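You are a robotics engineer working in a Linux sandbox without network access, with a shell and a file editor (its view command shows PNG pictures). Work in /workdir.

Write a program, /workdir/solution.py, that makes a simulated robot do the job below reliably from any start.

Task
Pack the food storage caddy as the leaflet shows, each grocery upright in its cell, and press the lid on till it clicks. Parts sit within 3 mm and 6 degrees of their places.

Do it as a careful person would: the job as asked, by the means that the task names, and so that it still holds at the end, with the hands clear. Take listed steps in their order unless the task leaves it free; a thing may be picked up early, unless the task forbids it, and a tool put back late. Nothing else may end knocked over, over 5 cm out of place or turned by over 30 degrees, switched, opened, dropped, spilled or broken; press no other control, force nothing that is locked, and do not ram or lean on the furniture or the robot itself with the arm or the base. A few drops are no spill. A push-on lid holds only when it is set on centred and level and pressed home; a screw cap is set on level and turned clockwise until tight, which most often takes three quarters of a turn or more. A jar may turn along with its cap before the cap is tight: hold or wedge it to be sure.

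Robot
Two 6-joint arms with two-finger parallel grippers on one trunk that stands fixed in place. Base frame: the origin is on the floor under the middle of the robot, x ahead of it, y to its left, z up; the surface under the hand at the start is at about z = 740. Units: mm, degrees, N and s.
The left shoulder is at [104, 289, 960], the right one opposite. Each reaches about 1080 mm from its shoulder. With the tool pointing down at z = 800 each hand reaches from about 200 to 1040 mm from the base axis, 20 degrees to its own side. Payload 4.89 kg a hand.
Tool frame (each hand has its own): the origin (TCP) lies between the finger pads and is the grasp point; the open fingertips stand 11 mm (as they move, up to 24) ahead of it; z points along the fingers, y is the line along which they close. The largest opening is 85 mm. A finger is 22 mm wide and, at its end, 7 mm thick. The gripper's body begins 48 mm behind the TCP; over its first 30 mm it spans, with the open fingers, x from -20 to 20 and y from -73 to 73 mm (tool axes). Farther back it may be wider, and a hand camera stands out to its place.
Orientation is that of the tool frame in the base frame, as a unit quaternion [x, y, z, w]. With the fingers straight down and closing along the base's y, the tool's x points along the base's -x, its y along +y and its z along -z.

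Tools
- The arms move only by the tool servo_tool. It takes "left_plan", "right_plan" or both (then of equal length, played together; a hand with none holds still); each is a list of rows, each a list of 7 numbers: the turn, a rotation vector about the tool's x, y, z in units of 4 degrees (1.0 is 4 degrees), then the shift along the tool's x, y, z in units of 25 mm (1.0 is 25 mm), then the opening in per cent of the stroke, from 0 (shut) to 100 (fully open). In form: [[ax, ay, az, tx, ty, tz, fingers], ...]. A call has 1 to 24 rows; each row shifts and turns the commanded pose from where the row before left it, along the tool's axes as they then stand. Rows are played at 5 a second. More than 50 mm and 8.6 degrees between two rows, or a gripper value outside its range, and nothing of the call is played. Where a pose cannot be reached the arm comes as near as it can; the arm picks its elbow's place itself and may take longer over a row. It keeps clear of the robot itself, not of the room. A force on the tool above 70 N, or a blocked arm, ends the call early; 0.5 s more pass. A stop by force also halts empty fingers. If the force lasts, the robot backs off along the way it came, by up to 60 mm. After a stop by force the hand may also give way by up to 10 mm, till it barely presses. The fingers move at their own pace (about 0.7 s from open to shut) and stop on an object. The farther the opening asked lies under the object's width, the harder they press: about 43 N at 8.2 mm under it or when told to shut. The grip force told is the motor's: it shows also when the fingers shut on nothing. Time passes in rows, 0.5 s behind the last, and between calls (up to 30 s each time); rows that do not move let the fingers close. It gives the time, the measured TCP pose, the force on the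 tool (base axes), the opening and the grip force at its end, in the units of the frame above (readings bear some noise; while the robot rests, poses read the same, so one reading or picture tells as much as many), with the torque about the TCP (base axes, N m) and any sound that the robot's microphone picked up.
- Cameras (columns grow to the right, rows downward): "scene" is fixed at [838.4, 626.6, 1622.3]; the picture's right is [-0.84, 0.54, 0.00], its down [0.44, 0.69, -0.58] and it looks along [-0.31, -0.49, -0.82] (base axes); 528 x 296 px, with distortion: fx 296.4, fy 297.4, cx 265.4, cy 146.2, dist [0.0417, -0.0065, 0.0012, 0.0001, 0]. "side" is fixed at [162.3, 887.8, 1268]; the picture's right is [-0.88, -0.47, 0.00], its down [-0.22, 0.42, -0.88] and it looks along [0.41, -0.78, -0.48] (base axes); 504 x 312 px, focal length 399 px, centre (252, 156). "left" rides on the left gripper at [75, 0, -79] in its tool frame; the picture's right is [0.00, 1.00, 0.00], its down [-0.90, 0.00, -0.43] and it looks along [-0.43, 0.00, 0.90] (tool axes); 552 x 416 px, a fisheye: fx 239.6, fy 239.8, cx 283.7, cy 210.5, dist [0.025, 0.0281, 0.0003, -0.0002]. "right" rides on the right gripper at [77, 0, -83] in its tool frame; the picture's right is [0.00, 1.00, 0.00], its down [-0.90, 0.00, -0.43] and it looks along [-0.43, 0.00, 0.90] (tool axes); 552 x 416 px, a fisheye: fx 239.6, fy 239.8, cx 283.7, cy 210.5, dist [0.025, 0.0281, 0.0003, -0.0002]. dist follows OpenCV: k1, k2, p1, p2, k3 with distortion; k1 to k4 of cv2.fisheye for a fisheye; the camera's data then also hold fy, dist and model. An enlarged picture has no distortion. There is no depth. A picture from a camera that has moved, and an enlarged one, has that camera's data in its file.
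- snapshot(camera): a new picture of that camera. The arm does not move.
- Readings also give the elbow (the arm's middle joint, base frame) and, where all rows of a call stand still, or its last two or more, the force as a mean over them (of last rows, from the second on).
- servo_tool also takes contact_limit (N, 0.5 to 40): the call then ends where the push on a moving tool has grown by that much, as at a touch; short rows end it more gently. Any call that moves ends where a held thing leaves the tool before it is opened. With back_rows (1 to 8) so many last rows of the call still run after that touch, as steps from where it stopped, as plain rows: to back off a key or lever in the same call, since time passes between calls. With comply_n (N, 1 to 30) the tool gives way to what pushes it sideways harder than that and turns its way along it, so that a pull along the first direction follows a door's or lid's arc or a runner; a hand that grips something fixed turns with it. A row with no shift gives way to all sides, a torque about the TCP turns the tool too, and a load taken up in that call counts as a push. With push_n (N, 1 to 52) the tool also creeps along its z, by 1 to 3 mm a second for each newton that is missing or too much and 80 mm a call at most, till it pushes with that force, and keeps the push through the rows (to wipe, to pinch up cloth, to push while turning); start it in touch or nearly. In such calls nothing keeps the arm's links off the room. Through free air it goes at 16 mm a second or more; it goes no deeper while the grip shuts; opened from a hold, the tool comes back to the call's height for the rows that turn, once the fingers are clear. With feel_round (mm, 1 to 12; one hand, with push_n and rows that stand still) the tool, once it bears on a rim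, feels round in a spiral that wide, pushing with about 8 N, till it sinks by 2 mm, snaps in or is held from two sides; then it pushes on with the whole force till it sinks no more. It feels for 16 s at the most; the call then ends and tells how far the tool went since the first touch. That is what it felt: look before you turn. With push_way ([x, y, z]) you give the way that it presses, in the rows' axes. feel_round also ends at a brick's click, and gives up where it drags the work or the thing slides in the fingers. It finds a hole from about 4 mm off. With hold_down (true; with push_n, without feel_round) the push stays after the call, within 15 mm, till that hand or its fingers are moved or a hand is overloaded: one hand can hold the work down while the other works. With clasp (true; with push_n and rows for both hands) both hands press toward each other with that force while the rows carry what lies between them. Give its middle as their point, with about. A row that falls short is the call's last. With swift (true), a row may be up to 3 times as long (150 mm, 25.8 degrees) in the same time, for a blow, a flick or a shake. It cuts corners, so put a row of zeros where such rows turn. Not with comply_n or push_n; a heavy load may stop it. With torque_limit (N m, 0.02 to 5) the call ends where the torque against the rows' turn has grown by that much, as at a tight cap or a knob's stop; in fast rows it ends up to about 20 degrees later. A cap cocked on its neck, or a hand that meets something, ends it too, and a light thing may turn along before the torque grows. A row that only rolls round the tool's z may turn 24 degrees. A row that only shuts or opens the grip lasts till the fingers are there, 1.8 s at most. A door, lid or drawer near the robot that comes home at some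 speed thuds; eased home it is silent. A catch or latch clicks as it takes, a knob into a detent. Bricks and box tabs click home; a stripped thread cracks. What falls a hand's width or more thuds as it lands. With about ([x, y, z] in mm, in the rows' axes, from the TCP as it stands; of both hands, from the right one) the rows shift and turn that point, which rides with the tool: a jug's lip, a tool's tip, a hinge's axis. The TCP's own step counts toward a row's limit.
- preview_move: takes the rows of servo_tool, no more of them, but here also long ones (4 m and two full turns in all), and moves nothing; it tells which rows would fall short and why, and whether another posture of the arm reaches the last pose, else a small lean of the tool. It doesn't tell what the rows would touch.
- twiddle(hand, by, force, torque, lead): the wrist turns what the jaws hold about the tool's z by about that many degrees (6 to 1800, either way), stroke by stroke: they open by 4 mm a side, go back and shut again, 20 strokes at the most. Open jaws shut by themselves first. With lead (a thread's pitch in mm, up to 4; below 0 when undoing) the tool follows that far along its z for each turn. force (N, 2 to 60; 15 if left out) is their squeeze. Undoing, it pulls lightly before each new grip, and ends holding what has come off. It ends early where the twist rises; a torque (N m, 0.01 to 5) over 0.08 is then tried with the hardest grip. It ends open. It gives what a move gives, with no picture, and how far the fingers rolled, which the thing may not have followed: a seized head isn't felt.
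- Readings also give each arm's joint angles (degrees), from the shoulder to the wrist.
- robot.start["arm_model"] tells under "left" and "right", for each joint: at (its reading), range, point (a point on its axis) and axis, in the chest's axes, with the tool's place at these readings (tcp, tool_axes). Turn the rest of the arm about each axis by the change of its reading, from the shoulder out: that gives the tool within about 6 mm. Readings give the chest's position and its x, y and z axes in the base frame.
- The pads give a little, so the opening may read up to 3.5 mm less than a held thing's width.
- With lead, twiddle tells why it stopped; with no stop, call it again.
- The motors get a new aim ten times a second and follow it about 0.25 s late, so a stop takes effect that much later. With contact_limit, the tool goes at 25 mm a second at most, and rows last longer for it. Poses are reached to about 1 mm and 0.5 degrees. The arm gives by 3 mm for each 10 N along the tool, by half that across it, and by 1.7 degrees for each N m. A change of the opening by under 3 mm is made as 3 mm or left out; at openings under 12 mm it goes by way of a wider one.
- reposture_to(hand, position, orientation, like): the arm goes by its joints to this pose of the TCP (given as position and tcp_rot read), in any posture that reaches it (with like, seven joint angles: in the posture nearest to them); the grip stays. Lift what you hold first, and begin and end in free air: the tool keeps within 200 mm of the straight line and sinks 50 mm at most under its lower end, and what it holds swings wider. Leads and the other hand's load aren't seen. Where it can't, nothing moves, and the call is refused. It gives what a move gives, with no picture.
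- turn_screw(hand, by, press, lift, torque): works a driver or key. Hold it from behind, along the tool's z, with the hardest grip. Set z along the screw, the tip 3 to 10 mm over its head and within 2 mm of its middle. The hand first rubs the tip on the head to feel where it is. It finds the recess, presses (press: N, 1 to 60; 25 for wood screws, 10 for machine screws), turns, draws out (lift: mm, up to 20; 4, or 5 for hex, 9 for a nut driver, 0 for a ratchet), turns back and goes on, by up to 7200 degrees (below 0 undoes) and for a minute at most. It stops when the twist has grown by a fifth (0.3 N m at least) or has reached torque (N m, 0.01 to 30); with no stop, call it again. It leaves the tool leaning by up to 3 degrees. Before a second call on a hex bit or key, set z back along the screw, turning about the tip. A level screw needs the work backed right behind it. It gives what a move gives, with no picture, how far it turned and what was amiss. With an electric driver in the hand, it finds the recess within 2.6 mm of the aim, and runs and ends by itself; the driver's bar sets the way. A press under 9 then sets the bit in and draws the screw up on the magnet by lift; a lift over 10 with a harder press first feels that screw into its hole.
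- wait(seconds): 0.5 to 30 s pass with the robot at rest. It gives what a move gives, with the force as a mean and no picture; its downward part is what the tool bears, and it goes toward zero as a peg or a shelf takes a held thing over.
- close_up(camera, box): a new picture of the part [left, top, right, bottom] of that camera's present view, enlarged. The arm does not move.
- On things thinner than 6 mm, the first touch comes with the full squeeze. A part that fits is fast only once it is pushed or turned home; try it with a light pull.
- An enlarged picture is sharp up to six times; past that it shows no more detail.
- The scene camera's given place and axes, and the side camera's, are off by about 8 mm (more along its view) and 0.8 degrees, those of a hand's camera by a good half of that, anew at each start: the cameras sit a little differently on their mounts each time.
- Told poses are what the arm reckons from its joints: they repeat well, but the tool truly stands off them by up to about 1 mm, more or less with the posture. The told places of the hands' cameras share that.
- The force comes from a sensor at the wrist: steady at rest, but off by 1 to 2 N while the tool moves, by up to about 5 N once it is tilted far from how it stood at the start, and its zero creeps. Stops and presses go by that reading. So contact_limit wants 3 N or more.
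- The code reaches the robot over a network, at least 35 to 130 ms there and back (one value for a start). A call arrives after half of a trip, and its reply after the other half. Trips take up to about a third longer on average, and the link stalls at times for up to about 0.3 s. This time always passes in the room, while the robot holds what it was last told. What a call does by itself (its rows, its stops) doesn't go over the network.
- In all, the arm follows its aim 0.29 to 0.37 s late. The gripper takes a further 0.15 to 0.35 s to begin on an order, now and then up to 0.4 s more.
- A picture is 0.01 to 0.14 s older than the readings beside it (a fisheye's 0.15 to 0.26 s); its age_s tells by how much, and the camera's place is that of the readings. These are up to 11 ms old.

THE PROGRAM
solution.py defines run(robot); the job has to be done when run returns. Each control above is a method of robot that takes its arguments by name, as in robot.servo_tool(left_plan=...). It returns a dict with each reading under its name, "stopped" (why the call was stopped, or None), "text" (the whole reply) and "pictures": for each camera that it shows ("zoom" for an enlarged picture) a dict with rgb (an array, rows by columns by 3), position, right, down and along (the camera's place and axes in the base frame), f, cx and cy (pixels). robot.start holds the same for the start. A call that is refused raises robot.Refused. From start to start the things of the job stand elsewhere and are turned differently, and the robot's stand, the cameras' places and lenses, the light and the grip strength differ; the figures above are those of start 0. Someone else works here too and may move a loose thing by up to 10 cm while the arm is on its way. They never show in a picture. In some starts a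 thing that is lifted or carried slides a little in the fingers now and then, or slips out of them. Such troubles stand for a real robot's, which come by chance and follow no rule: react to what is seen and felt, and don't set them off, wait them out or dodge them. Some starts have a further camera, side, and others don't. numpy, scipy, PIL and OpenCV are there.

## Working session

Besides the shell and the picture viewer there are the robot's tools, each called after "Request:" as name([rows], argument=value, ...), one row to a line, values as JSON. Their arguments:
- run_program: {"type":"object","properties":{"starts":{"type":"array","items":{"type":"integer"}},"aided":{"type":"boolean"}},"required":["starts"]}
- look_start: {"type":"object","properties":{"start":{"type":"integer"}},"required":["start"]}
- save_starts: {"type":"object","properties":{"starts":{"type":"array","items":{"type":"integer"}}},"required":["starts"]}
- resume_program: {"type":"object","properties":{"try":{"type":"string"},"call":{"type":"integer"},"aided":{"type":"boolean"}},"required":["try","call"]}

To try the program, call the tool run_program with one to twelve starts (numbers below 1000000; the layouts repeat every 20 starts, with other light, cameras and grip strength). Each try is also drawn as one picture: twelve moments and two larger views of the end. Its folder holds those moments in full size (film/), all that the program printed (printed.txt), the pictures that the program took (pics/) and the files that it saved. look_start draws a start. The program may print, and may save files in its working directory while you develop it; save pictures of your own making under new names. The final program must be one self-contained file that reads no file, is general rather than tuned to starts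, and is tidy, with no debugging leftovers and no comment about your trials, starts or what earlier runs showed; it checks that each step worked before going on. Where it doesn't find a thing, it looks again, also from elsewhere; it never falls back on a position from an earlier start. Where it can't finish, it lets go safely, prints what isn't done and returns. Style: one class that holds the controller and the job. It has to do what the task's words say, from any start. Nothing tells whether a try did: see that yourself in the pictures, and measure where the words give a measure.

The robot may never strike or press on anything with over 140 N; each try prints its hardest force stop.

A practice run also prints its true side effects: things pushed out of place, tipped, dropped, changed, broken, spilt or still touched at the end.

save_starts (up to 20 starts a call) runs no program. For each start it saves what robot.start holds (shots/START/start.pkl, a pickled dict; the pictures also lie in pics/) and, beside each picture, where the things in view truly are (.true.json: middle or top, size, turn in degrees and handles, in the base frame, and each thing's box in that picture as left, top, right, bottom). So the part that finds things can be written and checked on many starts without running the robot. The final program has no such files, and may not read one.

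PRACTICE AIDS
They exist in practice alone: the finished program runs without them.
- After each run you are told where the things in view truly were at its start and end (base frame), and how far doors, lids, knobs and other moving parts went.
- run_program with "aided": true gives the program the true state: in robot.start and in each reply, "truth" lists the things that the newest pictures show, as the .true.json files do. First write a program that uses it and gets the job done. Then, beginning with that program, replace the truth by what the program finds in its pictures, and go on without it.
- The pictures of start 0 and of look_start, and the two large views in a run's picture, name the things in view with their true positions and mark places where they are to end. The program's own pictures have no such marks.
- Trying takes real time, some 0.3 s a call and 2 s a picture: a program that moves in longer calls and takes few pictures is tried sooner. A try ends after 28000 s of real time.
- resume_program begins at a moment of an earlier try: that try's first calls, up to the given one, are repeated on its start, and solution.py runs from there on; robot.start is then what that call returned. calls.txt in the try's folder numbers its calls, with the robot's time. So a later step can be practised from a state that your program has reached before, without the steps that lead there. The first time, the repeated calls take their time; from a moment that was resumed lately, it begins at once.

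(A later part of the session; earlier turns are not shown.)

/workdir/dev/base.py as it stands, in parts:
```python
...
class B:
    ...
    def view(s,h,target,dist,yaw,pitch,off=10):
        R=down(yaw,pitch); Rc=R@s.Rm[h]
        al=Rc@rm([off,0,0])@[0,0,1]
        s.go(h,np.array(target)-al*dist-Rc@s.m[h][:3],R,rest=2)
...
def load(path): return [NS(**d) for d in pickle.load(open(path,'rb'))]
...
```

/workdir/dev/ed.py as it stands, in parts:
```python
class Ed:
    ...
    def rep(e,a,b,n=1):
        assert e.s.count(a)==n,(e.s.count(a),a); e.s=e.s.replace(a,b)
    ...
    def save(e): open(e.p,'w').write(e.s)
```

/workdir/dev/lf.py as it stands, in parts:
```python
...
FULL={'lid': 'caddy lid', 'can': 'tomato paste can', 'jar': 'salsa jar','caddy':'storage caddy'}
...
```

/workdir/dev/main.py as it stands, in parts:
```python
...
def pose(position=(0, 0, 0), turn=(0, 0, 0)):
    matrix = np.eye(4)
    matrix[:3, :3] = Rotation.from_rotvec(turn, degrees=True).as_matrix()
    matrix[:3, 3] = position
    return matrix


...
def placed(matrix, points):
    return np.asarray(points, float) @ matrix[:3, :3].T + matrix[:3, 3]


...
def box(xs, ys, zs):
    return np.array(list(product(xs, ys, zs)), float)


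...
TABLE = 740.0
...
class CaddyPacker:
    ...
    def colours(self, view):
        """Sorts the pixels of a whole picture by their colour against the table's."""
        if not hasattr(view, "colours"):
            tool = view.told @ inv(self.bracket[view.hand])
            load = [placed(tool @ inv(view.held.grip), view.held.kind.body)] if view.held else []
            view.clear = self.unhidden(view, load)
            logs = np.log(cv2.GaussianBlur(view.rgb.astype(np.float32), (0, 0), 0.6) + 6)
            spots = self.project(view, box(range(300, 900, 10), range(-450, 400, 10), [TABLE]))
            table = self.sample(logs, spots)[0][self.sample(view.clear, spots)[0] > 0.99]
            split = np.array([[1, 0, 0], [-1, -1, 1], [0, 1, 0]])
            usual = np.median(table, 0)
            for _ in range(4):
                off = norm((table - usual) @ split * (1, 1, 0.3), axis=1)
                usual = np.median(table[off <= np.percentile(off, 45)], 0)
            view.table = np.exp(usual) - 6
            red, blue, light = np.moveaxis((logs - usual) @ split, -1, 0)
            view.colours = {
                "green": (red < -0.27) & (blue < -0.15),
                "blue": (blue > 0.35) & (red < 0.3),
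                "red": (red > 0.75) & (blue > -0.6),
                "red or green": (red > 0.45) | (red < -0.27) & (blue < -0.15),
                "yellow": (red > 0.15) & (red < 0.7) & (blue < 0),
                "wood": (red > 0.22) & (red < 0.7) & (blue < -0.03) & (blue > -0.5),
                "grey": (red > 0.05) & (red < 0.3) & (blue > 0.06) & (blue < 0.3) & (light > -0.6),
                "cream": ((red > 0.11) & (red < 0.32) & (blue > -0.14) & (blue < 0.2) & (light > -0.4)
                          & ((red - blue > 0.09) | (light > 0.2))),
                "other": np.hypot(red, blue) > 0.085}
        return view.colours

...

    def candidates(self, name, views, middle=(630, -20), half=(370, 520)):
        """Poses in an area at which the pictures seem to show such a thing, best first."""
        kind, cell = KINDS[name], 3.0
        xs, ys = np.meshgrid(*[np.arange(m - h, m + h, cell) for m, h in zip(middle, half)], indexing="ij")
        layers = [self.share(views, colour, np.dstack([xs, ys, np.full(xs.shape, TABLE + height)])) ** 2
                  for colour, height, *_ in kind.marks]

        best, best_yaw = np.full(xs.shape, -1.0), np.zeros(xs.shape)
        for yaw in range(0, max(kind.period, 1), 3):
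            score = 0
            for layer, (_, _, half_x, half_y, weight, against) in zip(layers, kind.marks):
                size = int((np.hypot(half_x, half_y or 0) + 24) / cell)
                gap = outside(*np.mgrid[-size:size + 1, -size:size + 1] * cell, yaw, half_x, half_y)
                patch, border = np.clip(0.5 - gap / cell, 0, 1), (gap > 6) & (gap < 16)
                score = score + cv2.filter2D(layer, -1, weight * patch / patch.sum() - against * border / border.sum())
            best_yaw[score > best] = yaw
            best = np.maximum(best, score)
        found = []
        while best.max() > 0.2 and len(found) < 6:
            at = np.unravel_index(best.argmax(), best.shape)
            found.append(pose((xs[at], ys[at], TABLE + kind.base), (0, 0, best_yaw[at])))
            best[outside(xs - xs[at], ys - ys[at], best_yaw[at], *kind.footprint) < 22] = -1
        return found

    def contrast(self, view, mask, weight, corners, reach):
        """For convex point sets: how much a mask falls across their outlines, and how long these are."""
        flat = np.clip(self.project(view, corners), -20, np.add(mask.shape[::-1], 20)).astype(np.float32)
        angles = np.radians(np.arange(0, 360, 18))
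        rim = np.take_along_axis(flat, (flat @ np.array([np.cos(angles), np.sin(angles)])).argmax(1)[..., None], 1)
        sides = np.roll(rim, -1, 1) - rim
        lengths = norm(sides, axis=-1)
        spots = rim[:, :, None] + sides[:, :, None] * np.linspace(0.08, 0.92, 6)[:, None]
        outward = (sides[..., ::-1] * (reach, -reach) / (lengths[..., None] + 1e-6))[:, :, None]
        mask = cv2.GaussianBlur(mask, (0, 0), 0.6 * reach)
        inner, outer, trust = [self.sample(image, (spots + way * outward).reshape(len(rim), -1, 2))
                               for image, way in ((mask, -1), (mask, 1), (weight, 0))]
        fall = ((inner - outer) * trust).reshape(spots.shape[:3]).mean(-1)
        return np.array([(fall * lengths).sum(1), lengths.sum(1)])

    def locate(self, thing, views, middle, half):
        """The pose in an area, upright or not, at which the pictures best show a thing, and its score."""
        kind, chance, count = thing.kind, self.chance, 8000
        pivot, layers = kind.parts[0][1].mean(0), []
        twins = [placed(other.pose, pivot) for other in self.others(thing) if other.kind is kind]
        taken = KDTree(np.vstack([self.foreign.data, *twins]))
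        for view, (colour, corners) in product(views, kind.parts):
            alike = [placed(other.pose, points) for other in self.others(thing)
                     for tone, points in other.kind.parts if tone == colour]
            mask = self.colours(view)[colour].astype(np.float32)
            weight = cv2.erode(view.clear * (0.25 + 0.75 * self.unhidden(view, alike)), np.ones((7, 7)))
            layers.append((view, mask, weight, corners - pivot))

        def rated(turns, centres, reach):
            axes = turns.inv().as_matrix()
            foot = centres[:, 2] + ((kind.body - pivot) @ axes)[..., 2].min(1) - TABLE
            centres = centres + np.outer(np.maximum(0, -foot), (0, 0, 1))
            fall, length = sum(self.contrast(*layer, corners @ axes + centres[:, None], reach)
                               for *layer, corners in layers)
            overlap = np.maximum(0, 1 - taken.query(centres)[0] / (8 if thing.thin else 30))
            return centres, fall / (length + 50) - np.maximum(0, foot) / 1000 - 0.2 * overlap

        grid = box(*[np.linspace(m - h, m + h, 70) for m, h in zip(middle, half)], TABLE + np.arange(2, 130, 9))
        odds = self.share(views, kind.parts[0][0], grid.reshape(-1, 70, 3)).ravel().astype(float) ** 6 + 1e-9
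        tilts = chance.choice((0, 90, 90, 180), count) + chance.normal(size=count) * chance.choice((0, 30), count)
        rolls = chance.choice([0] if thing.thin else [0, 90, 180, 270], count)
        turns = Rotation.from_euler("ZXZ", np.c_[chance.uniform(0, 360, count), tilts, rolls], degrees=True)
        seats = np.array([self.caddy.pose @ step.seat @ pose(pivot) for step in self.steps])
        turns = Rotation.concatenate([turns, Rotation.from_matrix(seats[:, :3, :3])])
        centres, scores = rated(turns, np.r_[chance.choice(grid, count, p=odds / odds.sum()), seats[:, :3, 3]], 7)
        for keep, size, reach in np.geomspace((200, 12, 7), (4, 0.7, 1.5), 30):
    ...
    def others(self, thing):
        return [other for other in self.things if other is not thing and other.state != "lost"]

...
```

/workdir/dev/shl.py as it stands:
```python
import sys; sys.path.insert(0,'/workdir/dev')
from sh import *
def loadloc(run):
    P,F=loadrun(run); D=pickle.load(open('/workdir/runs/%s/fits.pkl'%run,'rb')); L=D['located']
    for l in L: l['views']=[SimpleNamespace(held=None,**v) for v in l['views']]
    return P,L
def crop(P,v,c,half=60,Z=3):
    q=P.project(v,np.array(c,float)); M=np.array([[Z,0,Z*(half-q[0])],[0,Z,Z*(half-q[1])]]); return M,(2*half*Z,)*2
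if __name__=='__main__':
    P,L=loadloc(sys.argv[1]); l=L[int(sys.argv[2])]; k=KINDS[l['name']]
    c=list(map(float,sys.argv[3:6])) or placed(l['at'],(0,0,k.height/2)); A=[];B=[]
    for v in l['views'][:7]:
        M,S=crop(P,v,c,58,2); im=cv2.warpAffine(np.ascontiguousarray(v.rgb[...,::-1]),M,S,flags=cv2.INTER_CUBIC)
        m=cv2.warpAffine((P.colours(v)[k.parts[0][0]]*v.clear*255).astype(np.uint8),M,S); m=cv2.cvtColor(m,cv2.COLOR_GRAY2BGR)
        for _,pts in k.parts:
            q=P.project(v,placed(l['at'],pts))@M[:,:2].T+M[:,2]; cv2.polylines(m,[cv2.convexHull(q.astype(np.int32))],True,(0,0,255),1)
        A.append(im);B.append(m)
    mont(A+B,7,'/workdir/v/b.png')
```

```bash
cd /workdir && cat dev/mk.sh && cat dev/tail.py && cat dev/x_slip.py && cat dev/lt.py && cat dev/lv.py && cat dev/pr.py && cat dev/ev.sh && ls runs | tail -40
```

```text
cd /workdir; cat dev/main.py dev/tail.py $1 > solution.py; python -m py_compile solution.py


# ======== development only
import pickle, traceback, time
np.set_printoptions(suppress=True, precision=2, linewidth=220)
class Dev(CaddyPacker):
    most = 8
    def __init__(s, robot):
        s.f = open('log.txt', 'w'); s.fits = []; s.truth = []; s.calls = 0
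        class Wrap:
            start = robot.start; Refused = robot.Refused
            def __getattr__(w, name):
                def call(**kw):
                    r = getattr(robot, name)(**kw); s.calls += 1
                    if r.get('truth'): s.truth = r['truth']; s.watch(r)
                    for k in r:
                        if any(x in k for x in ('sound', 'heard', 'slid', 'slip', 'left the')): s.note('   KEY', k, r[k])
                    return r
                return call
        super().__init__(Wrap())
    def watch(s, r):
        s.known = getattr(s, 'known', []); s.trace = getattr(s, 'trace', [])
        rd = r if 'left_position' in r else s.reading
        s.trace.append((s.calls, s.hand, s.held and s.held.name, {k: v for k, v in rd.items() if k not in ('pictures', 'text', 'truth', 'arm_model')}, r['truth']))
        JOB = ('storage caddy', 'long partition', 'short partition', 'tomato paste can', 'saltine stack', 'salsa jar', 'caddy lid', 'partition block')
        for t in r['truth']:
            n = t['name']
            if n not in JOB: continue
            c = np.array(t['centre']); old = [o for o in s.known if o['name'] == n]
            if s.held and s.held.name.split()[0] in n and (c[2] > 800 or norm(placed(inv(s.tool(s.hand)), c)) < 75): continue
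            d = min([norm(c - o['centre']) for o in old] or [99])
            if d > 5:
                s.known.append(t)
                if s.calls > 50 and not (getattr(s, 'last', None) == n.split()[-1] and s.hand and norm(placed(inv(s.tool(s.hand)), c)) < 75 and not t.get('tilt')): s.note('   MOVED', n, c, 'yaw', t.get('yaw'), 'tilt', t.get('tilt'), 'nearest before %.0f' % d, 'tool at', s.tool(s.hand)[:3, 3])
        if s.held: s.last = s.held.name.split()[-1]
    def note(s, *a): print('[%d]' % s.calls, *a, file=s.f, flush=True)
    def move(s, goal, **kw):
        try: r = super().move(goal, **kw)
        except RuntimeError:
            s.note('   LOST', goal[:3, 3], s.tool(s.hand)[:3, 3], s.reading['stopped'], s.reading[s.hand + '_gripper_width'], s.reading.get('heard')); raise
        h = s.hand; e = inv(goal) @ s.tool(h); d = s.reading
        s.note('  mv', h[0], goal[:3, 3].round(1), 'yaw %.1f' % yaw_of(goal), {k: v for k, v in kw.items() if k not in ('rest', 'step')} or '', 'e', e[:3, 3].round(1), turn_of(e).round(1), 'F', d[h + '_ft_force'], 'w', d[h + '_gripper_width'], d[h + '_grasp_force'], 't', d['clock'], 'STOP ' + r if r else '')
        if r: s.note('   TEXT', ' | '.join(l for l in d['text'].split('\n') if not l.startswith(('left_', 'right_', 'chest', 'clock')) and 'joints allow' not in l)[:600])
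        return r
    def fit(s, view, kind, guess, spread, outlines, solids=(), **kw):
        at, sup = super().fit(view, kind, guess, spread, outlines, solids, **kw)
        name = [n for n, k in KINDS.items() if k is kind]; name = name[0] if name else 'other'
        e = inv(guess) @ at; key = name.split()[0]
        full = {'caddy': 'storage caddy', 'lid': 'caddy lid', 'can': 'tomato paste can', 'jar': 'salsa jar'}.get(name, name)
        tt = [t for t in s.truth if t['name'] == full]; mid = placed(at, (0, 0, kind.height / 2)); tx = ''; tr = None
        if tt:
            tr = min(tt, key=lambda t: norm(np.array(t['centre']) - mid)); tool = view.told @ inv(s.bracket[view.hand])
            tx = 'true-est(tool) %s yaw %.1f tilt %s' % (((np.array(tr['centre']) - mid) @ tool[:3, :3]).round(1), wrapped(tr['yaw'] - yaw_of(at), kind.period or 1e-3), tr.get('tilt'))
        s.note(' FIT', len(s.fits), name, 'HELD' if s.held and s.held.kind is kind else '', 'sup %.2f' % sup, 'd', e[:3, 3].round(1), turn_of(e).round(1), 'at', at[:3, 3].round(1), tx)
        s.fits.append(dict(view={k: v for k, v in vars(view).items() if k not in ('held', 'clear')}, name=name, guess=guess, spread=spread, outlines=outlines, solids=[(w, vars(k), m) for w, k, m in solids], at=at, sup=sup, truth=tr, held=bool(s.held and s.held.kind is kind), kw=kw))
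        return at, sup
    def plan(s, thing, target, *a, **kw):
        p = super().plan(thing, target, *a, **kw)
        s.note(' plan', thing.name, thing.pose[:2, 3], '->', target[:2, 3], 'cost %.2f' % p.cost, *((p.hand, 'take %.0f' % yaw_of(p.take), 'lean %.0f' % np.degrees(np.arcsin(p.grip[0, 2]))) if p.cost < 1e9 else ()))
        return p
    def search(s, thing):
        s.nsearch = getattr(s, 'nsearch', 0) + 1
        s.note('SEARCH', thing.name, thing.pose[:3, 3])
        if s.nsearch > s.most: raise TimeoutError('too many searches')
        try: super().search(thing)
        finally: s.note('SEARCHED', thing.name, thing.state, s.versus(thing, thing.pose))
    def versus(s, thing, at):
        mid = placed(at, (0, 0, thing.kind.height / 2)); full = {'lid': 'caddy lid', 'can': 'tomato paste can', 'jar': 'salsa jar'}.get(thing.name, thing.name)
        tt = [t for t in s.truth if t['name'] == full]; t = min(tt, key=lambda t: norm(t['centre'] - mid)) if tt else None
        return '%s tilt %.0f' % (mid.round(0), np.degrees(np.arccos(np.clip(at[2, 2], -1, 1)))) + (' err %s true tilt %s' % ((t['centre'] - mid).round(0), t.get('tilt')) if t else '')
    def locate(s, thing, views, middle, half):
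        at, score = super().locate(thing, views, middle, half)
        s.located = getattr(s, 'located', []) + [dict(name=thing.name, at=at, score=score, middle=middle, half=half, views=[{k: x for k, x in vars(v).items() if k not in ('held', 'colours', 'clear')} for v in views], known=[(o.name, o.pose) for o in s.others(thing)], rack=s.rack.pose, truth=s.truth)]
        s.note(' LOCATE', len(s.located) - 1, thing.name, '%.2f' % score, s.versus(thing, at)); return at, score
    def plan_retrieval(s, thing, target):
        p = super().plan_retrieval(thing, target)
        if p.cost < 1e9:
            g = inv(p.at) @ p.tool
            s.note(' RETRIEVE', thing.name, 'cost %.1f' % p.cost, p.hand, 'tilt %.0f' % tilt_of(p.tool), 'roll %.0f' % s.wrist(p.hand, p.tool).roll, 'grip', g[:3, 3].round(0), g[:3, 2].round(2), 'gape', p.gape, 'skew %.0f' % tilt_of(inv(p.at) @ thing.pose), 'tight %.1f' % s.tightness(s.others(thing) + [s.rack], p.swept))
        return p
    def hand_over(s, thing):
        s.note(' HANDOVER'); super().hand_over(thing); s.note(' HANDED', s.versus(thing, s.tool(s.hand) @ inv(thing.grip)))
    def show_held(s):
        before = s.held.grip; super().show_held(); e = before @ inv(s.held.grip)
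        s.note(' SHOWN', 'change', e[:3, 3].round(1), turn_of(e).round(1), 'sup %.2f' % s.fits[-1]['sup'], s.versus(s.held, s.tool(s.hand) @ inv(s.held.grip)))
    def make_room(s, plan):
        r = super().make_room(plan)
        if r: s.note('SETBACK (made room)')
        return r
    def review(s):
        s.note('REVIEW'); super().review(); s.note('REVIEWED')
    def save(s):
        pickle.dump(dict(located=getattr(s, 'located', []), trace=getattr(s, 'trace', []), fits=s.fits, mount=s.mount, bracket=s.bracket, table=s.table_colour, views=[{k: v for k, v in vars(w).items() if k not in ('held', 'colours', 'clear')} for w in getattr(s, 'views', [])]), open('fits.pkl', 'wb'))
def run(robot):
    d = Dev(robot)
    try: d.do_job()
    except Exception: d.note(traceback.format_exc()); print(traceback.format_exc()[-300:])
    d.save()

class Slip(Dev):
    most = 14
    ODDS = ODDS if 'ODDS' in globals() else {'partition': 0.6, '': 0.35}
    def __init__(s, robot):
        super().__init__(robot)
        s.rng = np.random.default_rng(int(abs(robot.start['pictures']['scene']['rgb'].astype(int).sum())) + SEED); s.fuse = None
    def pack(s, step):
        if not step.attempts:
            p = next(v for k, v in s.ODDS.items() if k in step.name)
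            s.fuse = int(s.rng.choice([1, 1, 2, 2, 2, 3])) if s.rng.random() < p else None
            s.nsearch = 0; s.most = 5
            if 'partition' not in step.name and step.name != 'lid' and s.rng.random() < OFF:
                s.fuse = None; seat = step.seat; r = 7 if 'salt' in step.name else 5
                d = np.array([s.rng.choice([-r, r]), -np.sign(seat[1, 3]) * r, 0]); step.seat = pose(d) @ seat; s.note('SLIP offset', step.name, d)
                k = KINDS[step.name]; depth = k.depth; k.depth = 13 if step.name != 'jar' else 9; step.tolerance = 20
                super().pack(step); step.seat = seat; k.depth = depth; step.tolerance = 2.6
                return
        super().pack(step)
    def move(s, goal, **kw):
        if s.held and s.fuse is not None and norm(goal[:3, 3] - s.aim[s.hand][:3, 3]) > 10 and 'contact_limit' not in kw:
            s.fuse -= 1
            if s.fuse < 0:
                s.fuse = None; real = s.robot; key = s.hand + '_plan'; wide = min(100, 100 * (s.reading[s.hand + '_gripper_width'] + 9) / STROKE)
                class Cut:
                    def servo_tool(c, **k):
                        rows = [r for r in k[key] if any(r[:6])]; n = int(s.rng.integers(min(2, len(rows)), len(rows) + 1)); rows = [list(r) for r in rows[:n]]
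                        for r in rows[-3:]: r[6] = wide
                        real.servo_tool(**{key: rows + [[0] * 6 + [wide]] * 3})
                        return real.servo_tool(**{key: [[0] * 6 + [k[key][0][6]]] * 4})
                s.robot = Cut(); s.note('SLIP', s.held.name)
                try: return super().move(goal, **kw)
                finally: s.robot = real
        return super().move(goal, **kw)
def run(robot):
    d = Slip(robot)
    try: d.do_job()
    except Exception: d.note(traceback.format_exc()); print(traceback.format_exc()[-100:])
    d.save()
SEED = 1; OFF = 0.25; Slip.ODDS = {'partition': 0.4, '': 0.2}
import sys; sys.path.insert(0,'/workdir/dev')
from lf import *
import glob,os
from multiprocessing import Pool
def one(run):
    out=[]
    try: P,L=setup(run)
    except Exception as e: return out
    seen=set()
    for i,l in reversed(list(enumerate(L))):
        if len(l['views'])>7 or (ONLY and not any(o in l['name'] for o in ONLY)): continue
        th=scene(P,l); tw=[placed(o.pose,(0,0,o.kind.height/2)) for o in P.others(th) if o.name==th.name]
        T=[t for t in l['truth'] if t['name']==FULL.get(th.name,th.name)]
        if not T or (tw and len(T)<2): continue
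        t=max(T,key=lambda t:min([norm(t['centre']-w) for w in tw] or [0]))
        if np.abs(np.array(t['centre'][:2])-l['middle']).max()>200: continue
        key=(l['name'],tuple((np.array(t['centre'][:2])/20).round()))
        if key in seen: continue
        seen.add(key); P.chance=np.random.default_rng(1)
        at,s=P.locate(th,l['views'],l['middle'],l['half']); m=placed(at,(0,0,th.kind.height/2))
        tilt=np.degrees(np.arccos(np.clip(at[2,2],-1,1))); dt=abs(tilt-t.get('tilt',0))
        if 'salt' in th.name: dt=min(dt,abs(180-tilt-t.get('tilt',0)))
        out.append((run,i,th.name,s,norm(m-t['centre']),dt,t.get('tilt',0),P.in_caddy(th)))
    return out
ONLY=sys.argv[2:]
if __name__=='__main__':
    runs=[os.path.basename(r) for r in sorted(glob.glob('/workdir/runs/01[7-9]_*')+glob.glob('/workdir/runs/02*'))]
    runs=[r for r in runs if os.path.exists('/workdir/runs/%s/log.txt'%r) and 'LOCATE' in open('/workdir/runs/%s/log.txt'%r).read()]
    R=sum(Pool(2).map(one,runs,1),[]); pickle.dump(R,open('/tmp/%s.pkl'%sys.argv[1],'wb'))
    for n in sorted({r[2] for r in R}):
        r=[x for x in R if x[2]==n]; print(n,len(r),'score min %.2f med %.2f'%(min(x[3] for x in r),np.median([x[3] for x in r])),'err med %.1f'%np.median([x[4] for x in r]),'tilt med %.1f'%np.median([x[5] for x in r]))
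    for r in R:
        if r[3]<0.14 or r[4]>4.5 or r[5]>8: print('  %s:%d %s s %.2f err %.0f dtilt %.0f true %s in %s'%r)
import sys; sys.path.insert(0,'/workdir/dev')
from lf import *
A=[]
for a in sys.argv[1:]:
    run,i=a.split(':'); P,L=setup(run); l=L[int(i)]; th=scene(P,l); k=th.kind; P.chance=np.random.default_rng(1)
    at,s=P.locate(th,l['views'],l['middle'],l['half']); c=placed(at,(0,0,k.height/2)); tw=[o for o in P.others(th) if o.name==th.name]
    print(a,s,c,turn_of(at),[(placed(o.pose,(0,0,k.height/2)),yaw_of(o.pose)) for o in tw],[(t['centre'],t['yaw'],t.get('tilt')) for t in l['truth'] if t['name']==FULL.get(th.name,th.name)])
    B=[]
    for v in l['views'][:7]:
        M,S=crop(P,v,c,55,2); im=cv2.warpAffine(np.ascontiguousarray(v.rgb[...,::-1]),M,S,flags=cv2.INTER_CUBIC)
        m=cv2.warpAffine((P.colours(v)[k.parts[0][0]]*v.clear*255).astype(np.uint8),M,S); m=cv2.cvtColor(m,cv2.COLOR_GRAY2BGR)
        for p,col in [(at,(0,0,255))]+[(o.pose,(255,100,0)) for o in tw]:
          for _,pts in k.parts:
            q=P.project(v,placed(p,pts))@M[:,:2].T+M[:,2]; cv2.polylines(m,[cv2.convexHull(q.astype(np.int32))],True,col,1)
        A.append(im);B.append(m)
    A+=B
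mont(A,7,'/workdir/v/b.png')
import sys; sys.path.insert(0,'/workdir/dev')
from lf import *
for a in sys.argv[1:]:
    run,i=a.split(':'); P,L=setup(run); l=L[int(i)]; th=scene(P,l); P.hand='left'
    for k in range(4):
        t0=time.time(); p=P.plan_retrieval(th,P.caddy.pose); g=inv(p.at)@p.tool
        print(a,th.name,'tilt %.0f'%tilt_of(th.pose),'cost %.1f'%p.cost,p.hand,'tooltilt %.0f'%tilt_of(p.tool),'grip',g[:3,3].round(0),g[:3,2].round(2),'gape',p.gape,'skew %.0f'%tilt_of(inv(p.at)@th.pose),'tight %.1f'%P.tightness(th,placed(p.tool,gripper(p.gape))),'%.1fs'%(time.time()-t0))
        th.tried.append(p.tool)
cd /workdir; for r in "$@"; do echo "== $r $(tail -1 $r/printed.txt | cut -c1-70)"; grep -E 'SETBACK|SEARCHED|Error|SLIP|REVIEWED|RETRIEVE|HANDED|SHOWN' $r/log.txt | grep -v 'slipped out' | sed -e 's/partition/p./; s/saltine stack/salt/; s/  */ /g' | cut -c1-130; done
011_start4
011_start8
012_start1
012_start5
013_start5
014_start5
015_start5
016_start1
016_start5
017_start12
017_start16
017_start18
017_start19
017_start20
017_start21
017_start22
017_start23
017_start24
017_start25
017_start26
017_start3
018_start12
018_start21
018_start27
018_start28
018_start29
018_start3
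018_start30
018_start31
019_start12
019_start27
019_start3
019_start30
019_start31
020_start32
020_start33
020_start34
020_start35
020_start36
020_start37
```

```bash
cd /workdir && cat dev/lf.py && cat dev/ed.py && cat dev/fin.py && cat dev/lg.sh && sh dev/ev.sh runs/020_start37 runs/020_start33 | cut -c1-150 | head -90
```

```text
import sys; sys.path.insert(0,'/workdir/dev')
from shl import *
import time
FULL={'lid': 'caddy lid', 'can': 'tomato paste can', 'jar': 'salsa jar','caddy':'storage caddy'}
def mk(name,at,state='standing'): return SimpleNamespace(name=name,kind=KINDS[name],pose=at,thin='partition' in name,state=state,step=None,origin=None,tried=[])
def setup(run):
    P,L=loadloc(run); P.things=[]
    names=["caddy"]+[n for n,_,_ in LEAFLET]
    for n in dict.fromkeys(names):
        P.things+=[mk(n,at) for at in P.candidates(n,P.views)[:names.count(n)]]
    P.rack=SimpleNamespace(kind=RACK,pose=L[0]['rack']); P.map_foreign_things(); return P,L
def scene(P,l):
    th=mk(l['name'],l['at'],'lost'); P.things=[mk(n,at) for n,at in l['known']]+[th]; P.caddy=P.things[0]; return th
if __name__=='__main__':
  for run in sys.argv[1:]:
    P,L=setup(run); seen=set(); F=P.foreign
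    for i,l in enumerate(L):
        if len(l['views'])>7: continue
        key=(l['name'],tuple((l['at'][:2,3]/30).round()))
        if key in seen or len(seen)>5: continue
        seen.add(key); th=scene(P,l); P.foreign=F
        at,s=P.locate(th,l['views'],l['middle'],l['half']); c=placed(at,th.kind.parts[0][1].mean(0)); m=placed(at,(0,0,th.kind.height/2))
        P.foreign=KDTree(np.r_[F.data,m+box(*[np.arange(-100,101,10) if th.thin or th.name=='lid' else np.arange(-50,51,10)]*3)])
        at2,s2=P.locate(th,l['views'],l['middle'],l['half'])
        print(run,i,l['name'][:7],'was %.2f now %.2f moved %.0f'%(l['score'],s,norm(m-placed(l['at'],(0,0,th.kind.height/2)))),'| false %.2f at'%s2,(placed(at2,(0,0,th.kind.height/2))-m).round(0),flush=True)
class Ed:
    def __init__(e,p): e.p=p; e.s=open(p).read()
    def rep(e,a,b,n=1):
        assert e.s.count(a)==n,(e.s.count(a),a); e.s=e.s.replace(a,b)
    def between(e,a,b,new):
        i=e.s.index(a); j=e.s.index(b,i); e.s=e.s[:i]+new+e.s[j:]
    def save(e): open(e.p,'w').write(e.s)
import sys,pickle,numpy as np,glob
np.set_printoptions(suppress=True,precision=1,linewidth=200)
SE={'long partition':[(0,0)],'short partition':[(-33.5,0),(33.5,0)],'saltine stack':[(0,-33.5),(0,33.5)],'tomato paste can':[(-67,-33.5),(-67,33.5)],'salsa jar':[(67,-33.5),(67,33.5)],'caddy lid':[(0,0)]}
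for run in sys.argv[1:]:
    T=pickle.load(open(run+'/fits.pkl','rb'))['trace']
    last={}
    for c,h,held,rd,tr in T:
        for n in {t['name'] for t in tr}:
            l=[t for t in tr if t['name']==n]
            if n in SE and len(l)==len(SE[n]) or n=='storage caddy': last[n]=l
    cad=last['storage caddy'][0]; c=complex(*cad['centre'][:2])
    lp=last['long partition'][0]; yaw=cad['yaw']
    out=[]
    for n,ss in SE.items():
        for t in last.get(n,[]):
            p=(complex(*t['centre'][:2])-c)*np.exp(-1j*np.radians(yaw)); e=min((p-complex(*s) for s in ss),key=abs)
            out.append('%s %.1f%s'%(n.split()[-1][:3] if 'part' not in n else n[:2],abs(e),'(%.1f,%.1f)'%(e.real,e.imag) if abs(e)>2 else '')+('' if t['centre'][2] in(779,787,784,828) else ' z%d'%t['centre'][2])+(' tilt%d'%t['tilt'] if t.get('tilt') else ''))
    print(run[5:],' | '.join(out))
cd /workdir; awk -v a=$2 -v b=$3 '{n=substr($1,2)+0} n>=a&&n<=b' runs/$1/log.txt | grep -v -E "TEXT|${4:-NOTHING}" | sed 's/  */ /g; s/STOP stopped in row/STOP/; s/([a-z]* hand): the force.*//; s/contact_limit/cl/; s/; the commanded.*//; s/partition/p./' | cut -c1-160
== runs/020_start37 
[62] SLIP long p.
[92] SEARCHED long p. fallen [711. 74. 746.] tilt 95 err [-0. -1. 1.] true tilt 98
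[92] RETRIEVE long p. cost 18.1 right tilt 0 roll -110 grip [ 1. -22. 63.] [-0.04 0.99 0.09] gape 44.0 skew 0 tight 10.0
[99] SETBACK the long p. could not be got at
[128] SEARCHED long p. fallen [710. 74. 746.] tilt 94 err [ 1. -1. 1.] true tilt 98
[128] RETRIEVE long p. cost 24.8 right tilt 0 roll -110 grip [ 1. -22. 63.] [-0.03 1. 0.07] gape 44.0 skew 0 tight 10.7
[132] SETBACK the long p. could not be got at
[161] SEARCHED long p. fallen [710. 74. 746.] tilt 94 err [ 1. -1. 1.] true tilt 98
[161] RETRIEVE long p. cost 30.7 right tilt 0 roll 70 grip [ 1. -22. 63.] [-0.03 1. 0.07] gape 44.0 skew 0 tight 10.5
[165] SETBACK the long p. could not be got at
[194] SEARCHED long p. fallen [710. 74. 746.] tilt 94 err [ 1. -1. 1.] true tilt 98
[194] RETRIEVE long p. cost 36.8 right tilt 0 roll -110 grip [ 1. -22. 63.] [-0.03 1. 0.08] gape 44.0 skew 0 tight 10.7
[198] SETBACK the long p. could not be got at
[227] SEARCHED long p. fallen [710. 74. 746.] tilt 94 err [ 1. -1. 1.] true tilt 98
[227] RETRIEVE long p. cost 42.8 right tilt 0 roll -110 grip [ 1. -22. 63.] [-0.03 1. 0.07] gape 44.0 skew 0 tight 10.7
[231] SETBACK the long p. could not be got at
 if s.nsearch > s.most: raise TimeoutError('too many searches')
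TimeoutError: too many searches
== runs/020_start33 Stopped: the short partition could not be put in its place. Not done: 
[91] SLIP short p.
[149] SEARCHED short p. fallen [666. 253. 775.] tilt 32 err [ 3. 0. 12.] true tilt 31
[149] RETRIEVE short p. cost 7.2 left tilt 12 roll 103 grip [32. -0. 59.] [ 0. -0. -1.] gape 23 skew 20 tight 3.3
[153] SETBACK the short p. could not be got at
[182] SEARCHED short p. fallen [684. 250. 761.] tilt 154 err [-10. 2. 25.] true tilt 35
[182] RETRIEVE short p. cost 65.6 left tilt 49 roll 5 grip [ 0. -24. 59.] [-0. 0.97 0.26] gape 44.0 skew 0 tight 23.5
[184] SETBACK the left hand did not get through (stopped in row 3 (left hand): the arm was blocked)
[185] RETRIEVE short p. cost 71.6 left tilt 49 roll 5 grip [ 0. -24. 59.] [-0. 0.97 0.26] gape 44.0 skew 0 tight 23.5
[186] SETBACK the left hand did not get through (stopped in row 3 (left hand): the arm was blocked)
[187] RETRIEVE short p. cost 77.6 left tilt 49 roll 5 grip [ 0. -24. 59.] [-0. 0.97 0.26] gape 44.0 skew 0 tight 23.5
[188] SETBACK the left hand did not get through (stopped in row 4 (left hand): the arm was blocked (hand on something outside))
[189] RETRIEVE short p. cost 83.6 left tilt 49 roll 5 grip [ 0. -24. 59.] [-0. 0.97 0.26] gape 44.0 skew 0 tight 23.5
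[190] SETBACK the left hand did not get through (stopped in row 3 (left hand): the arm was blocked)
[191] RETRIEVE short p. cost 89.6 left tilt 49 roll 5 grip [ 0. -24. 59.] [-0. 0.97 0.26] gape 44.0 skew 0 tight 23.5
[192] SETBACK the left hand did not get through (stopped in row 4 (left hand): the arm was blocked (hand on something outside))
[193] RETRIEVE short p. cost 95.6 left tilt 49 roll 5 grip [ 0. -24. 59.] [-0. 0.97 0.26] gape 44.0 skew 0 tight 23.5
[194] SETBACK the left hand did not get through (stopped in row 5 (left hand): the arm was blocked (hand on something outside))
[195] RETRIEVE short p. cost 101.6 left tilt 49 roll 5 grip [ 0. -24. 59.] [-0. 0.97 0.26] gape 44.0 skew 0 tight 23.5
[196] SETBACK the left hand did not get through (stopped in row 3 (left hand): the arm was blocked)
[197] RETRIEVE short p. cost 107.6 left tilt 49 roll 5 grip [ 0. -24. 59.] [-0. 0.97 0.26] gape 44.0 skew 0 tight 23.5
[198] SETBACK the left hand did not get through (stopped in row 3 (left hand): the arm was blocked)
[199] RETRIEVE short p. cost 113.6 left tilt 49 roll 5 grip [ 0. -24. 59.] [-0. 0.97 0.26] gape 44.0 skew 0 tight 23.5
[200] SETBACK the left hand did not get through (stopped in row 3 (left hand): the arm was blocked)
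[201] RETRIEVE short p. cost 119.6 left tilt 49 roll 5 grip [ 0. -24. 59.] [-0. 0.97 0.26] gape 44.0 skew 0 tight 23.5
[202] SETBACK the left hand did not get through (stopped in row 3 (left hand): the arm was blocked)
[203] RETRIEVE short p. cost 125.6 left tilt 49 roll 5 grip [ 0. -24. 59.] [-0. 0.97 0.26] gape 44.0 skew 0 tight 23.5
[204] SETBACK the left hand did not get through (stopped in row 2 (left hand): the arm was blocked (hand on something outside))
[205] RETRIEVE short p. cost 131.6 left tilt 49 roll 5 grip [ 0. -24. 59.] [-0. 0.97 0.26] gape 44.0 skew 0 tight 23.5
[206] SETBACK the left hand did not get through (stopped in row 3 (left hand): the arm was blocked)
[207] RETRIEVE short p. cost 137.6 left tilt 49 roll 5 grip [ 0. -24. 59.] [-0. 0.97 0.26] gape 44.0 skew 0 tight 23.5
[208] SETBACK the left hand did not get through (stopped in row 2 (left hand): the arm was blocked)
```

```bash
cd /workdir && cp dev/main.py dev/main_v6.py && cat dev/shl.py && cat > dev/ct.py <<'EOF'
import sys; sys.path.insert(0,'/workdir/dev')
from lf import *
import glob,os
from multiprocessing import Pool
def one(run):
    try:
        P,L=loadloc(run); D=pickle.load(open('/workdir/runs/%s/fits.pkl'%run,'rb'))
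    except Exception as e: return []
    T=[]
    for c,h,held,rd,tr in D['trace']:
        if c>48: break
        for t in tr:
            if all(t['name']!=o['name'] or norm(np.subtract(t['centre'],o['centre']))>5 for o in T): T.append(t)
    out=[]
    for n in ('short partition','jar'):
        C=P.candidates(n,P.views); tt=[t for t in T if t['name']==FULL.get(n,n)]
        if not tt: continue
        out.append((run,n,len(C),[round(min(norm(at[:2,3]-t['centre'][:2]) for t in tt),1) for at in C[:2]]))
    return out
if __name__=='__main__':
    runs=[os.path.basename(r) for r in sorted(glob.glob('/workdir/runs/01[7-9]_*')+glob.glob('/workdir/runs/02*'))]
    R=sum(Pool(2).map(one,runs,1),[])
    for n in ('short partition','jar'):
        r=[x for x in R if x[1]==n]; print(n,len(r),'counts',[x[2] for x in r],'errs',np.sort([max(x[3]) for x in r]))
EOF
time python dev/ct.py
python - <<'EOF'
import sys; sys.path.insert(0,'/workdir/dev')
from ed import Ed
e=Ed('/workdir/dev/main.py')
e.rep('''            view.colours = {
                "green": (red < -0.27) & (blue < -0.15),''','''            green = (red < 0) & (red + blue < -0.2)
            view.colours = {
                "green": green,''')
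e.rep('''"red or green": (red > 0.45) | (red < -0.27) & (blue < -0.15),''','''"red or green": (red > 0.45) | green,''')
e.save()
EOF
time python dev/ct.py
```

```text
import sys; sys.path.insert(0,'/workdir/dev')
from sh import *
def loadloc(run):
    P,F=loadrun(run); D=pickle.load(open('/workdir/runs/%s/fits.pkl'%run,'rb')); L=D['located']
    for l in L: l['views']=[SimpleNamespace(held=None,**v) for v in l['views']]
    return P,L
def crop(P,v,c,half=60,Z=3):
    q=P.project(v,np.array(c,float)); M=np.array([[Z,0,Z*(half-q[0])],[0,Z,Z*(half-q[1])]]); return M,(2*half*Z,)*2
if __name__=='__main__':
    P,L=loadloc(sys.argv[1]); l=L[int(sys.argv[2])]; k=KINDS[l['name']]
    c=list(map(float,sys.argv[3:6])) or placed(l['at'],(0,0,k.height/2)); A=[];B=[]
    for v in l['views'][:7]:
        M,S=crop(P,v,c,58,2); im=cv2.warpAffine(np.ascontiguousarray(v.rgb[...,::-1]),M,S,flags=cv2.INTER_CUBIC)
        m=cv2.warpAffine((P.colours(v)[k.parts[0][0]]*v.clear*255).astype(np.uint8),M,S); m=cv2.cvtColor(m,cv2.COLOR_GRAY2BGR)
        for _,pts in k.parts:
            q=P.project(v,placed(l['at'],pts))@M[:,:2].T+M[:,2]; cv2.polylines(m,[cv2.convexHull(q.astype(np.int32))],True,(0,0,255),1)
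        A.append(im);B.append(m)
    mont(A+B,7,'/workdir/v/b.png')
short partition 31 counts [6, 6, 6, 6, 6, 6, 6, 6, 6, 6, 6, 6, 6, 6, 6, 6, 6, 6, 6, 6, 6, 6, 6, 6, 6, 6, 6, 6, 6, 6, 6] errs [ 1.   1.   1.4  1.4  2.2  2.2  2.2  2.2  2.2  2.8  3.   3.2  3.2  3.2  4.1  4.5  4.5  4.5  4.5  5.   5.1  6.   6.4  7.2  7.2  8.   8.   9.1 11.  11.  15. ]
jar 31 counts [3, 3, 4, 3, 3, 4, 4, 3, 3, 4, 5, 3, 3, 4, 5, 5, 4, 3, 5, 5, 3, 5, 3, 4, 5, 3, 4, 5, 6, 3, 4] errs [1.  1.4 1.4 2.  2.  2.  2.2 2.2 2.2 2.2 2.2 2.2 2.2 3.  3.  3.  3.  3.  3.  3.  3.2 3.6 3.6 3.6 3.6 4.1 4.1 4.5 4.5 5.  5.4]
short partition 31 counts [6, 6, 6, 6, 6, 6, 6, 6, 6, 6, 6, 6, 6, 6, 6, 6, 6, 6, 6, 6, 6, 6, 6, 6, 6, 6, 6, 6, 6, 6, 6] errs [1.  1.  1.  1.  1.4 1.4 1.4 1.4 2.  2.2 2.2 2.2 2.2 2.2 2.2 2.2 2.8 3.  3.  3.2 3.2 3.2 4.  4.  4.1 4.1 4.5 5.1 5.1 6.1 9.2]
jar 31 counts [5, 4, 6, 5, 4, 6, 6, 6, 4, 6, 6, 6, 5, 6, 6, 6, 6, 6, 6, 6, 5, 6, 6, 6, 6, 5, 6, 6, 6, 4, 6] errs [1.4 1.4 2.  2.  2.  2.  2.2 2.2 2.8 2.8 2.8 2.8 2.8 3.  3.  3.  3.  3.  3.  3.  3.  3.2 3.2 3.2 3.6 3.6 3.6 4.1 4.1 4.5 4.5]
real	0m53.173s
user	1m26.823s
sys	0m12.681s

real	0m51.927s
user	1m27.317s
sys	0m10.691s
```

```bash
cd /workdir && cat > dev/ct2.py <<'EOF'
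import sys; sys.path.insert(0,'/workdir/dev')
from lf import *
import glob,os,textwrap
from multiprocessing import Pool
src=open('/workdir/dev/main.py').read(); i=src.index('    def candidates('); j=src.index('    def contrast(')
exec(textwrap.dedent(src[i:j]).replace('found.append(pose((xs[at], ys[at], TABLE + kind.base), (0, 0, best_yaw[at])))','found.append(best.max())').replace('> 0.2 and','> -0.5 and'))
def one(run):
    try: P,L=loadloc(run)
    except Exception as e: return []
    return [(run,n,candidates(P,n,P.views)) for n in NAMES]
NAMES=sys.argv[1:] or ['short partition','jar']
if __name__=='__main__':
    runs=[os.path.basename(r) for r in sorted(glob.glob('/workdir/runs/01[7-9]_*')+glob.glob('/workdir/runs/02*'))]
    R=sum(Pool(2).map(one,runs,1),[])
    for n in NAMES:
        k=1 if n in('lid','caddy','long partition') else 2
        r=[x for x in R if x[1]==n]; print(n,'true',np.sort([x[2][k-1] for x in r])[:6],'false',np.sort([x[2][k] for x in r])[-6:],'margin',np.sort([x[2][k-1]-x[2][k] for x in r])[:6])
EOF
python dev/ct2.py; cp dev/main.py /tmp/new.py; cp dev/main_v6.py dev/main.py; python dev/ct2.py 'short partition' jar can 'saltine stack' lid 'long partition' caddy; cp /tmp/new.py dev/main.py
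```

```text
short partition true [0.94 0.97 1.   1.   1.01 1.01] false [0.76 0.77 0.79 0.79 0.8  0.84] margin [0.13 0.24 0.25 0.26 0.28 0.28]
jar true [0.87 0.88 0.88 0.9  0.91 0.92] false [0.53 0.53 0.64 0.7  0.75 0.75] margin [0.17 0.17 0.18 0.31 0.38 0.38]
short partition true [0.59 0.61 0.61 0.61 0.61 0.62] false [0.55 0.58 0.6  0.6  0.65 0.66] margin [0.02 0.02 0.12 0.13 0.13 0.14]
jar true [0.57 0.59 0.61 0.61 0.63 0.71] false [0.47 0.47 0.54 0.6  0.67 0.68] margin [0.03 0.18 0.19 0.19 0.21 0.26]
can true [0.8  0.8  0.81 0.82 0.83 0.84] false [0.5  0.5  0.65 0.66 0.67 0.67] margin [0.18 0.29 0.3  0.32 0.32 0.43]
saltine stack true [0.69 0.72 0.75 0.8  0.84 0.84] false [0.51 0.51 0.51 0.53 0.53 0.53] margin [0.22 0.26 0.33 0.34 0.34 0.34]
lid true [0.86 0.94 0.95 0.96 0.96 0.97] false [0.47 0.49 0.5  0.51 0.51 0.54] margin [0.45 0.46 0.47 0.47 0.49 0.49]
long partition true [0.59 0.63 0.65 0.65 0.65 0.68] false [0.33 0.34 0.36 0.36 0.37 0.4 ] margin [0.32 0.34 0.34 0.35 0.36 0.37]
caddy true [0.95 0.95 0.95 0.95 1.   1.  ] false [0.79 0.79 0.8  0.8  0.81 0.81] margin [0.16 0.16 0.16 0.17 0.26 0.26]
```

```bash
cd /workdir && time python dev/lt.py g2 short jar 2>&1 | tail -30
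```

```text
jar 13 score min 0.12 med 0.34 err med 2.0 tilt med 0.8
short partition 20 score min 0.17 med 0.46 err med 1.8 tilt med 2.1
  017_start21:4 short partition s 0.47 err 7 dtilt 3 true 2 in False
  017_start3:74 short partition s 0.17 err 191 dtilt 92 true 1 in False
  019_start31:8 jar s 0.12 err 58 dtilt 14 true 0 in True
real	4m6.149s
user	7m47.663s
sys	0m13.549s
```

```bash
cd /workdir && python dev/lv.py 019_start31:8 017_start3:74 2>&1 | cut -c1-400
```

```text
019_start31:8 0.12439432055404734 [ 555.84 -244.95  812.75] [   9.54  -14.02 -127.68] [(array([ 578.82, -115.42,  785.04]), np.float64(37.55108635363001))] [([550.0, -242.0, 870.0], -117.0, 0), ([579.0, -115.0, 784.0], -27.0, 0)]
017_start3:74 0.16748346388339996 [770.37 483.67 802.38] [ 44.62  90.07 -65.32] [(array([638.64,  49.64, 777.75]), np.float64(72.72615548397258))] [([759.0, 294.0, 780.0], -101.0, 1), ([639.0, 49.0, 779.0], -107.0, 0)]
```

View /workdir/v/b.png

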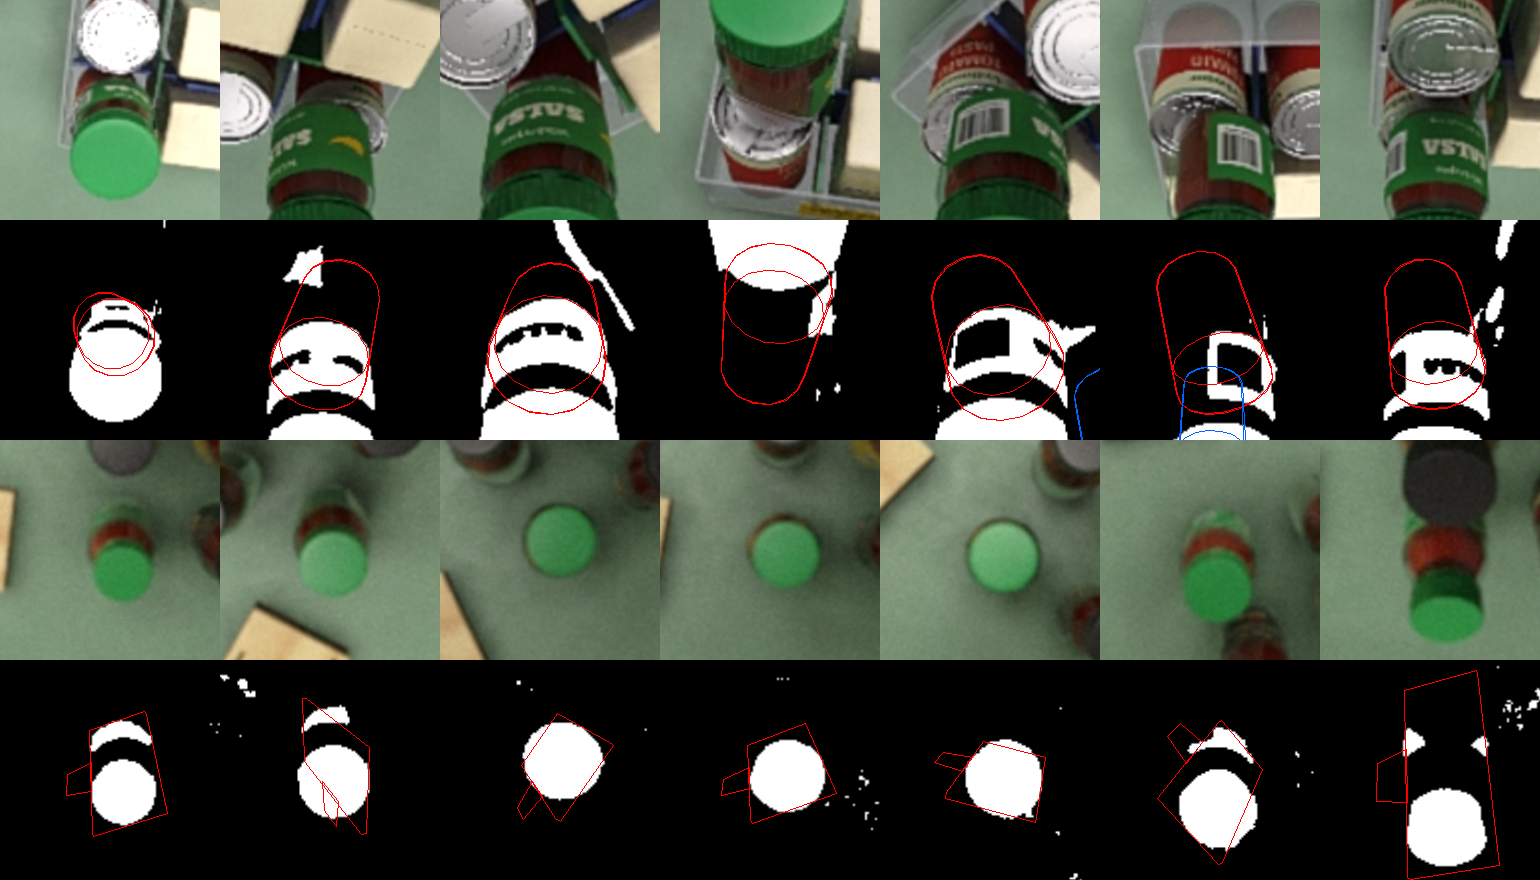

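```bash
cd /workdir && python - <<'EOF'
import sys; sys.path.insert(0,'/workdir/dev')
from ed import Ed
e=Ed('/workdir/dev/main.py')
e.rep('''        twins = [placed(other.pose, pivot) for other in self.others(thing) if other.kind is kind]
        taken = KDTree(np.vstack([self.foreign.data, *twins]))
''','''        core = box((-14, 0, 14), (-14, 0, 14), range(15, 75, 8))
        cores = [placed(other.pose, (0, 0, 25) if other.thin else core) for other in self.others(thing)
                 if other.name not in ("caddy", "lid")]
        taken = KDTree(np.vstack([self.foreign.data, *cores]))
''')
e.rep("TABLE + np.arange(2, 130, 9))","TABLE + np.arange(2, 175, 9))")
e.save()
EOF
python dev/lv.py 019_start31:8 017_start3:74 2>&1 | cut -c1-100;  python dev/lv.py 020_start37:1 | cut -c1-300; ls runs/020_start37 runs/020_start37/film; (python dev/lt.py g3 > /tmp/g3.txt 2>&1 &)
```

```text
019_start31:8 0.16017703766858313 [ 549.82 -240.98  868.7 ] [ 0.74  0.3  31.79] [(array([ 578.82, -1
017_start3:74 0.16778879661949248 [671.78 670.49 799.47] [ 79.32 116.42 -76.93] [(array([638.64,  49
020_start37:1 0.5655451066476764 [711.35  73.89 746.45] [94.87  6.78  3.01] [] [([711.0, 73.0, 747.0], 6.0, 98)]
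runs/020_start37:
calls.txt
film
film.png
fits.pkl
log.txt
pics
printed.txt
solution.py

runs/020_start37/film:
00_0s.png
01_19s.png
02_46s.png
03_63s.png
04_112s.png
05_135s.png
06_176s.png
07_207s.png
08_261s.png
09_309s.png
10_393s.png
11_445s.png
```

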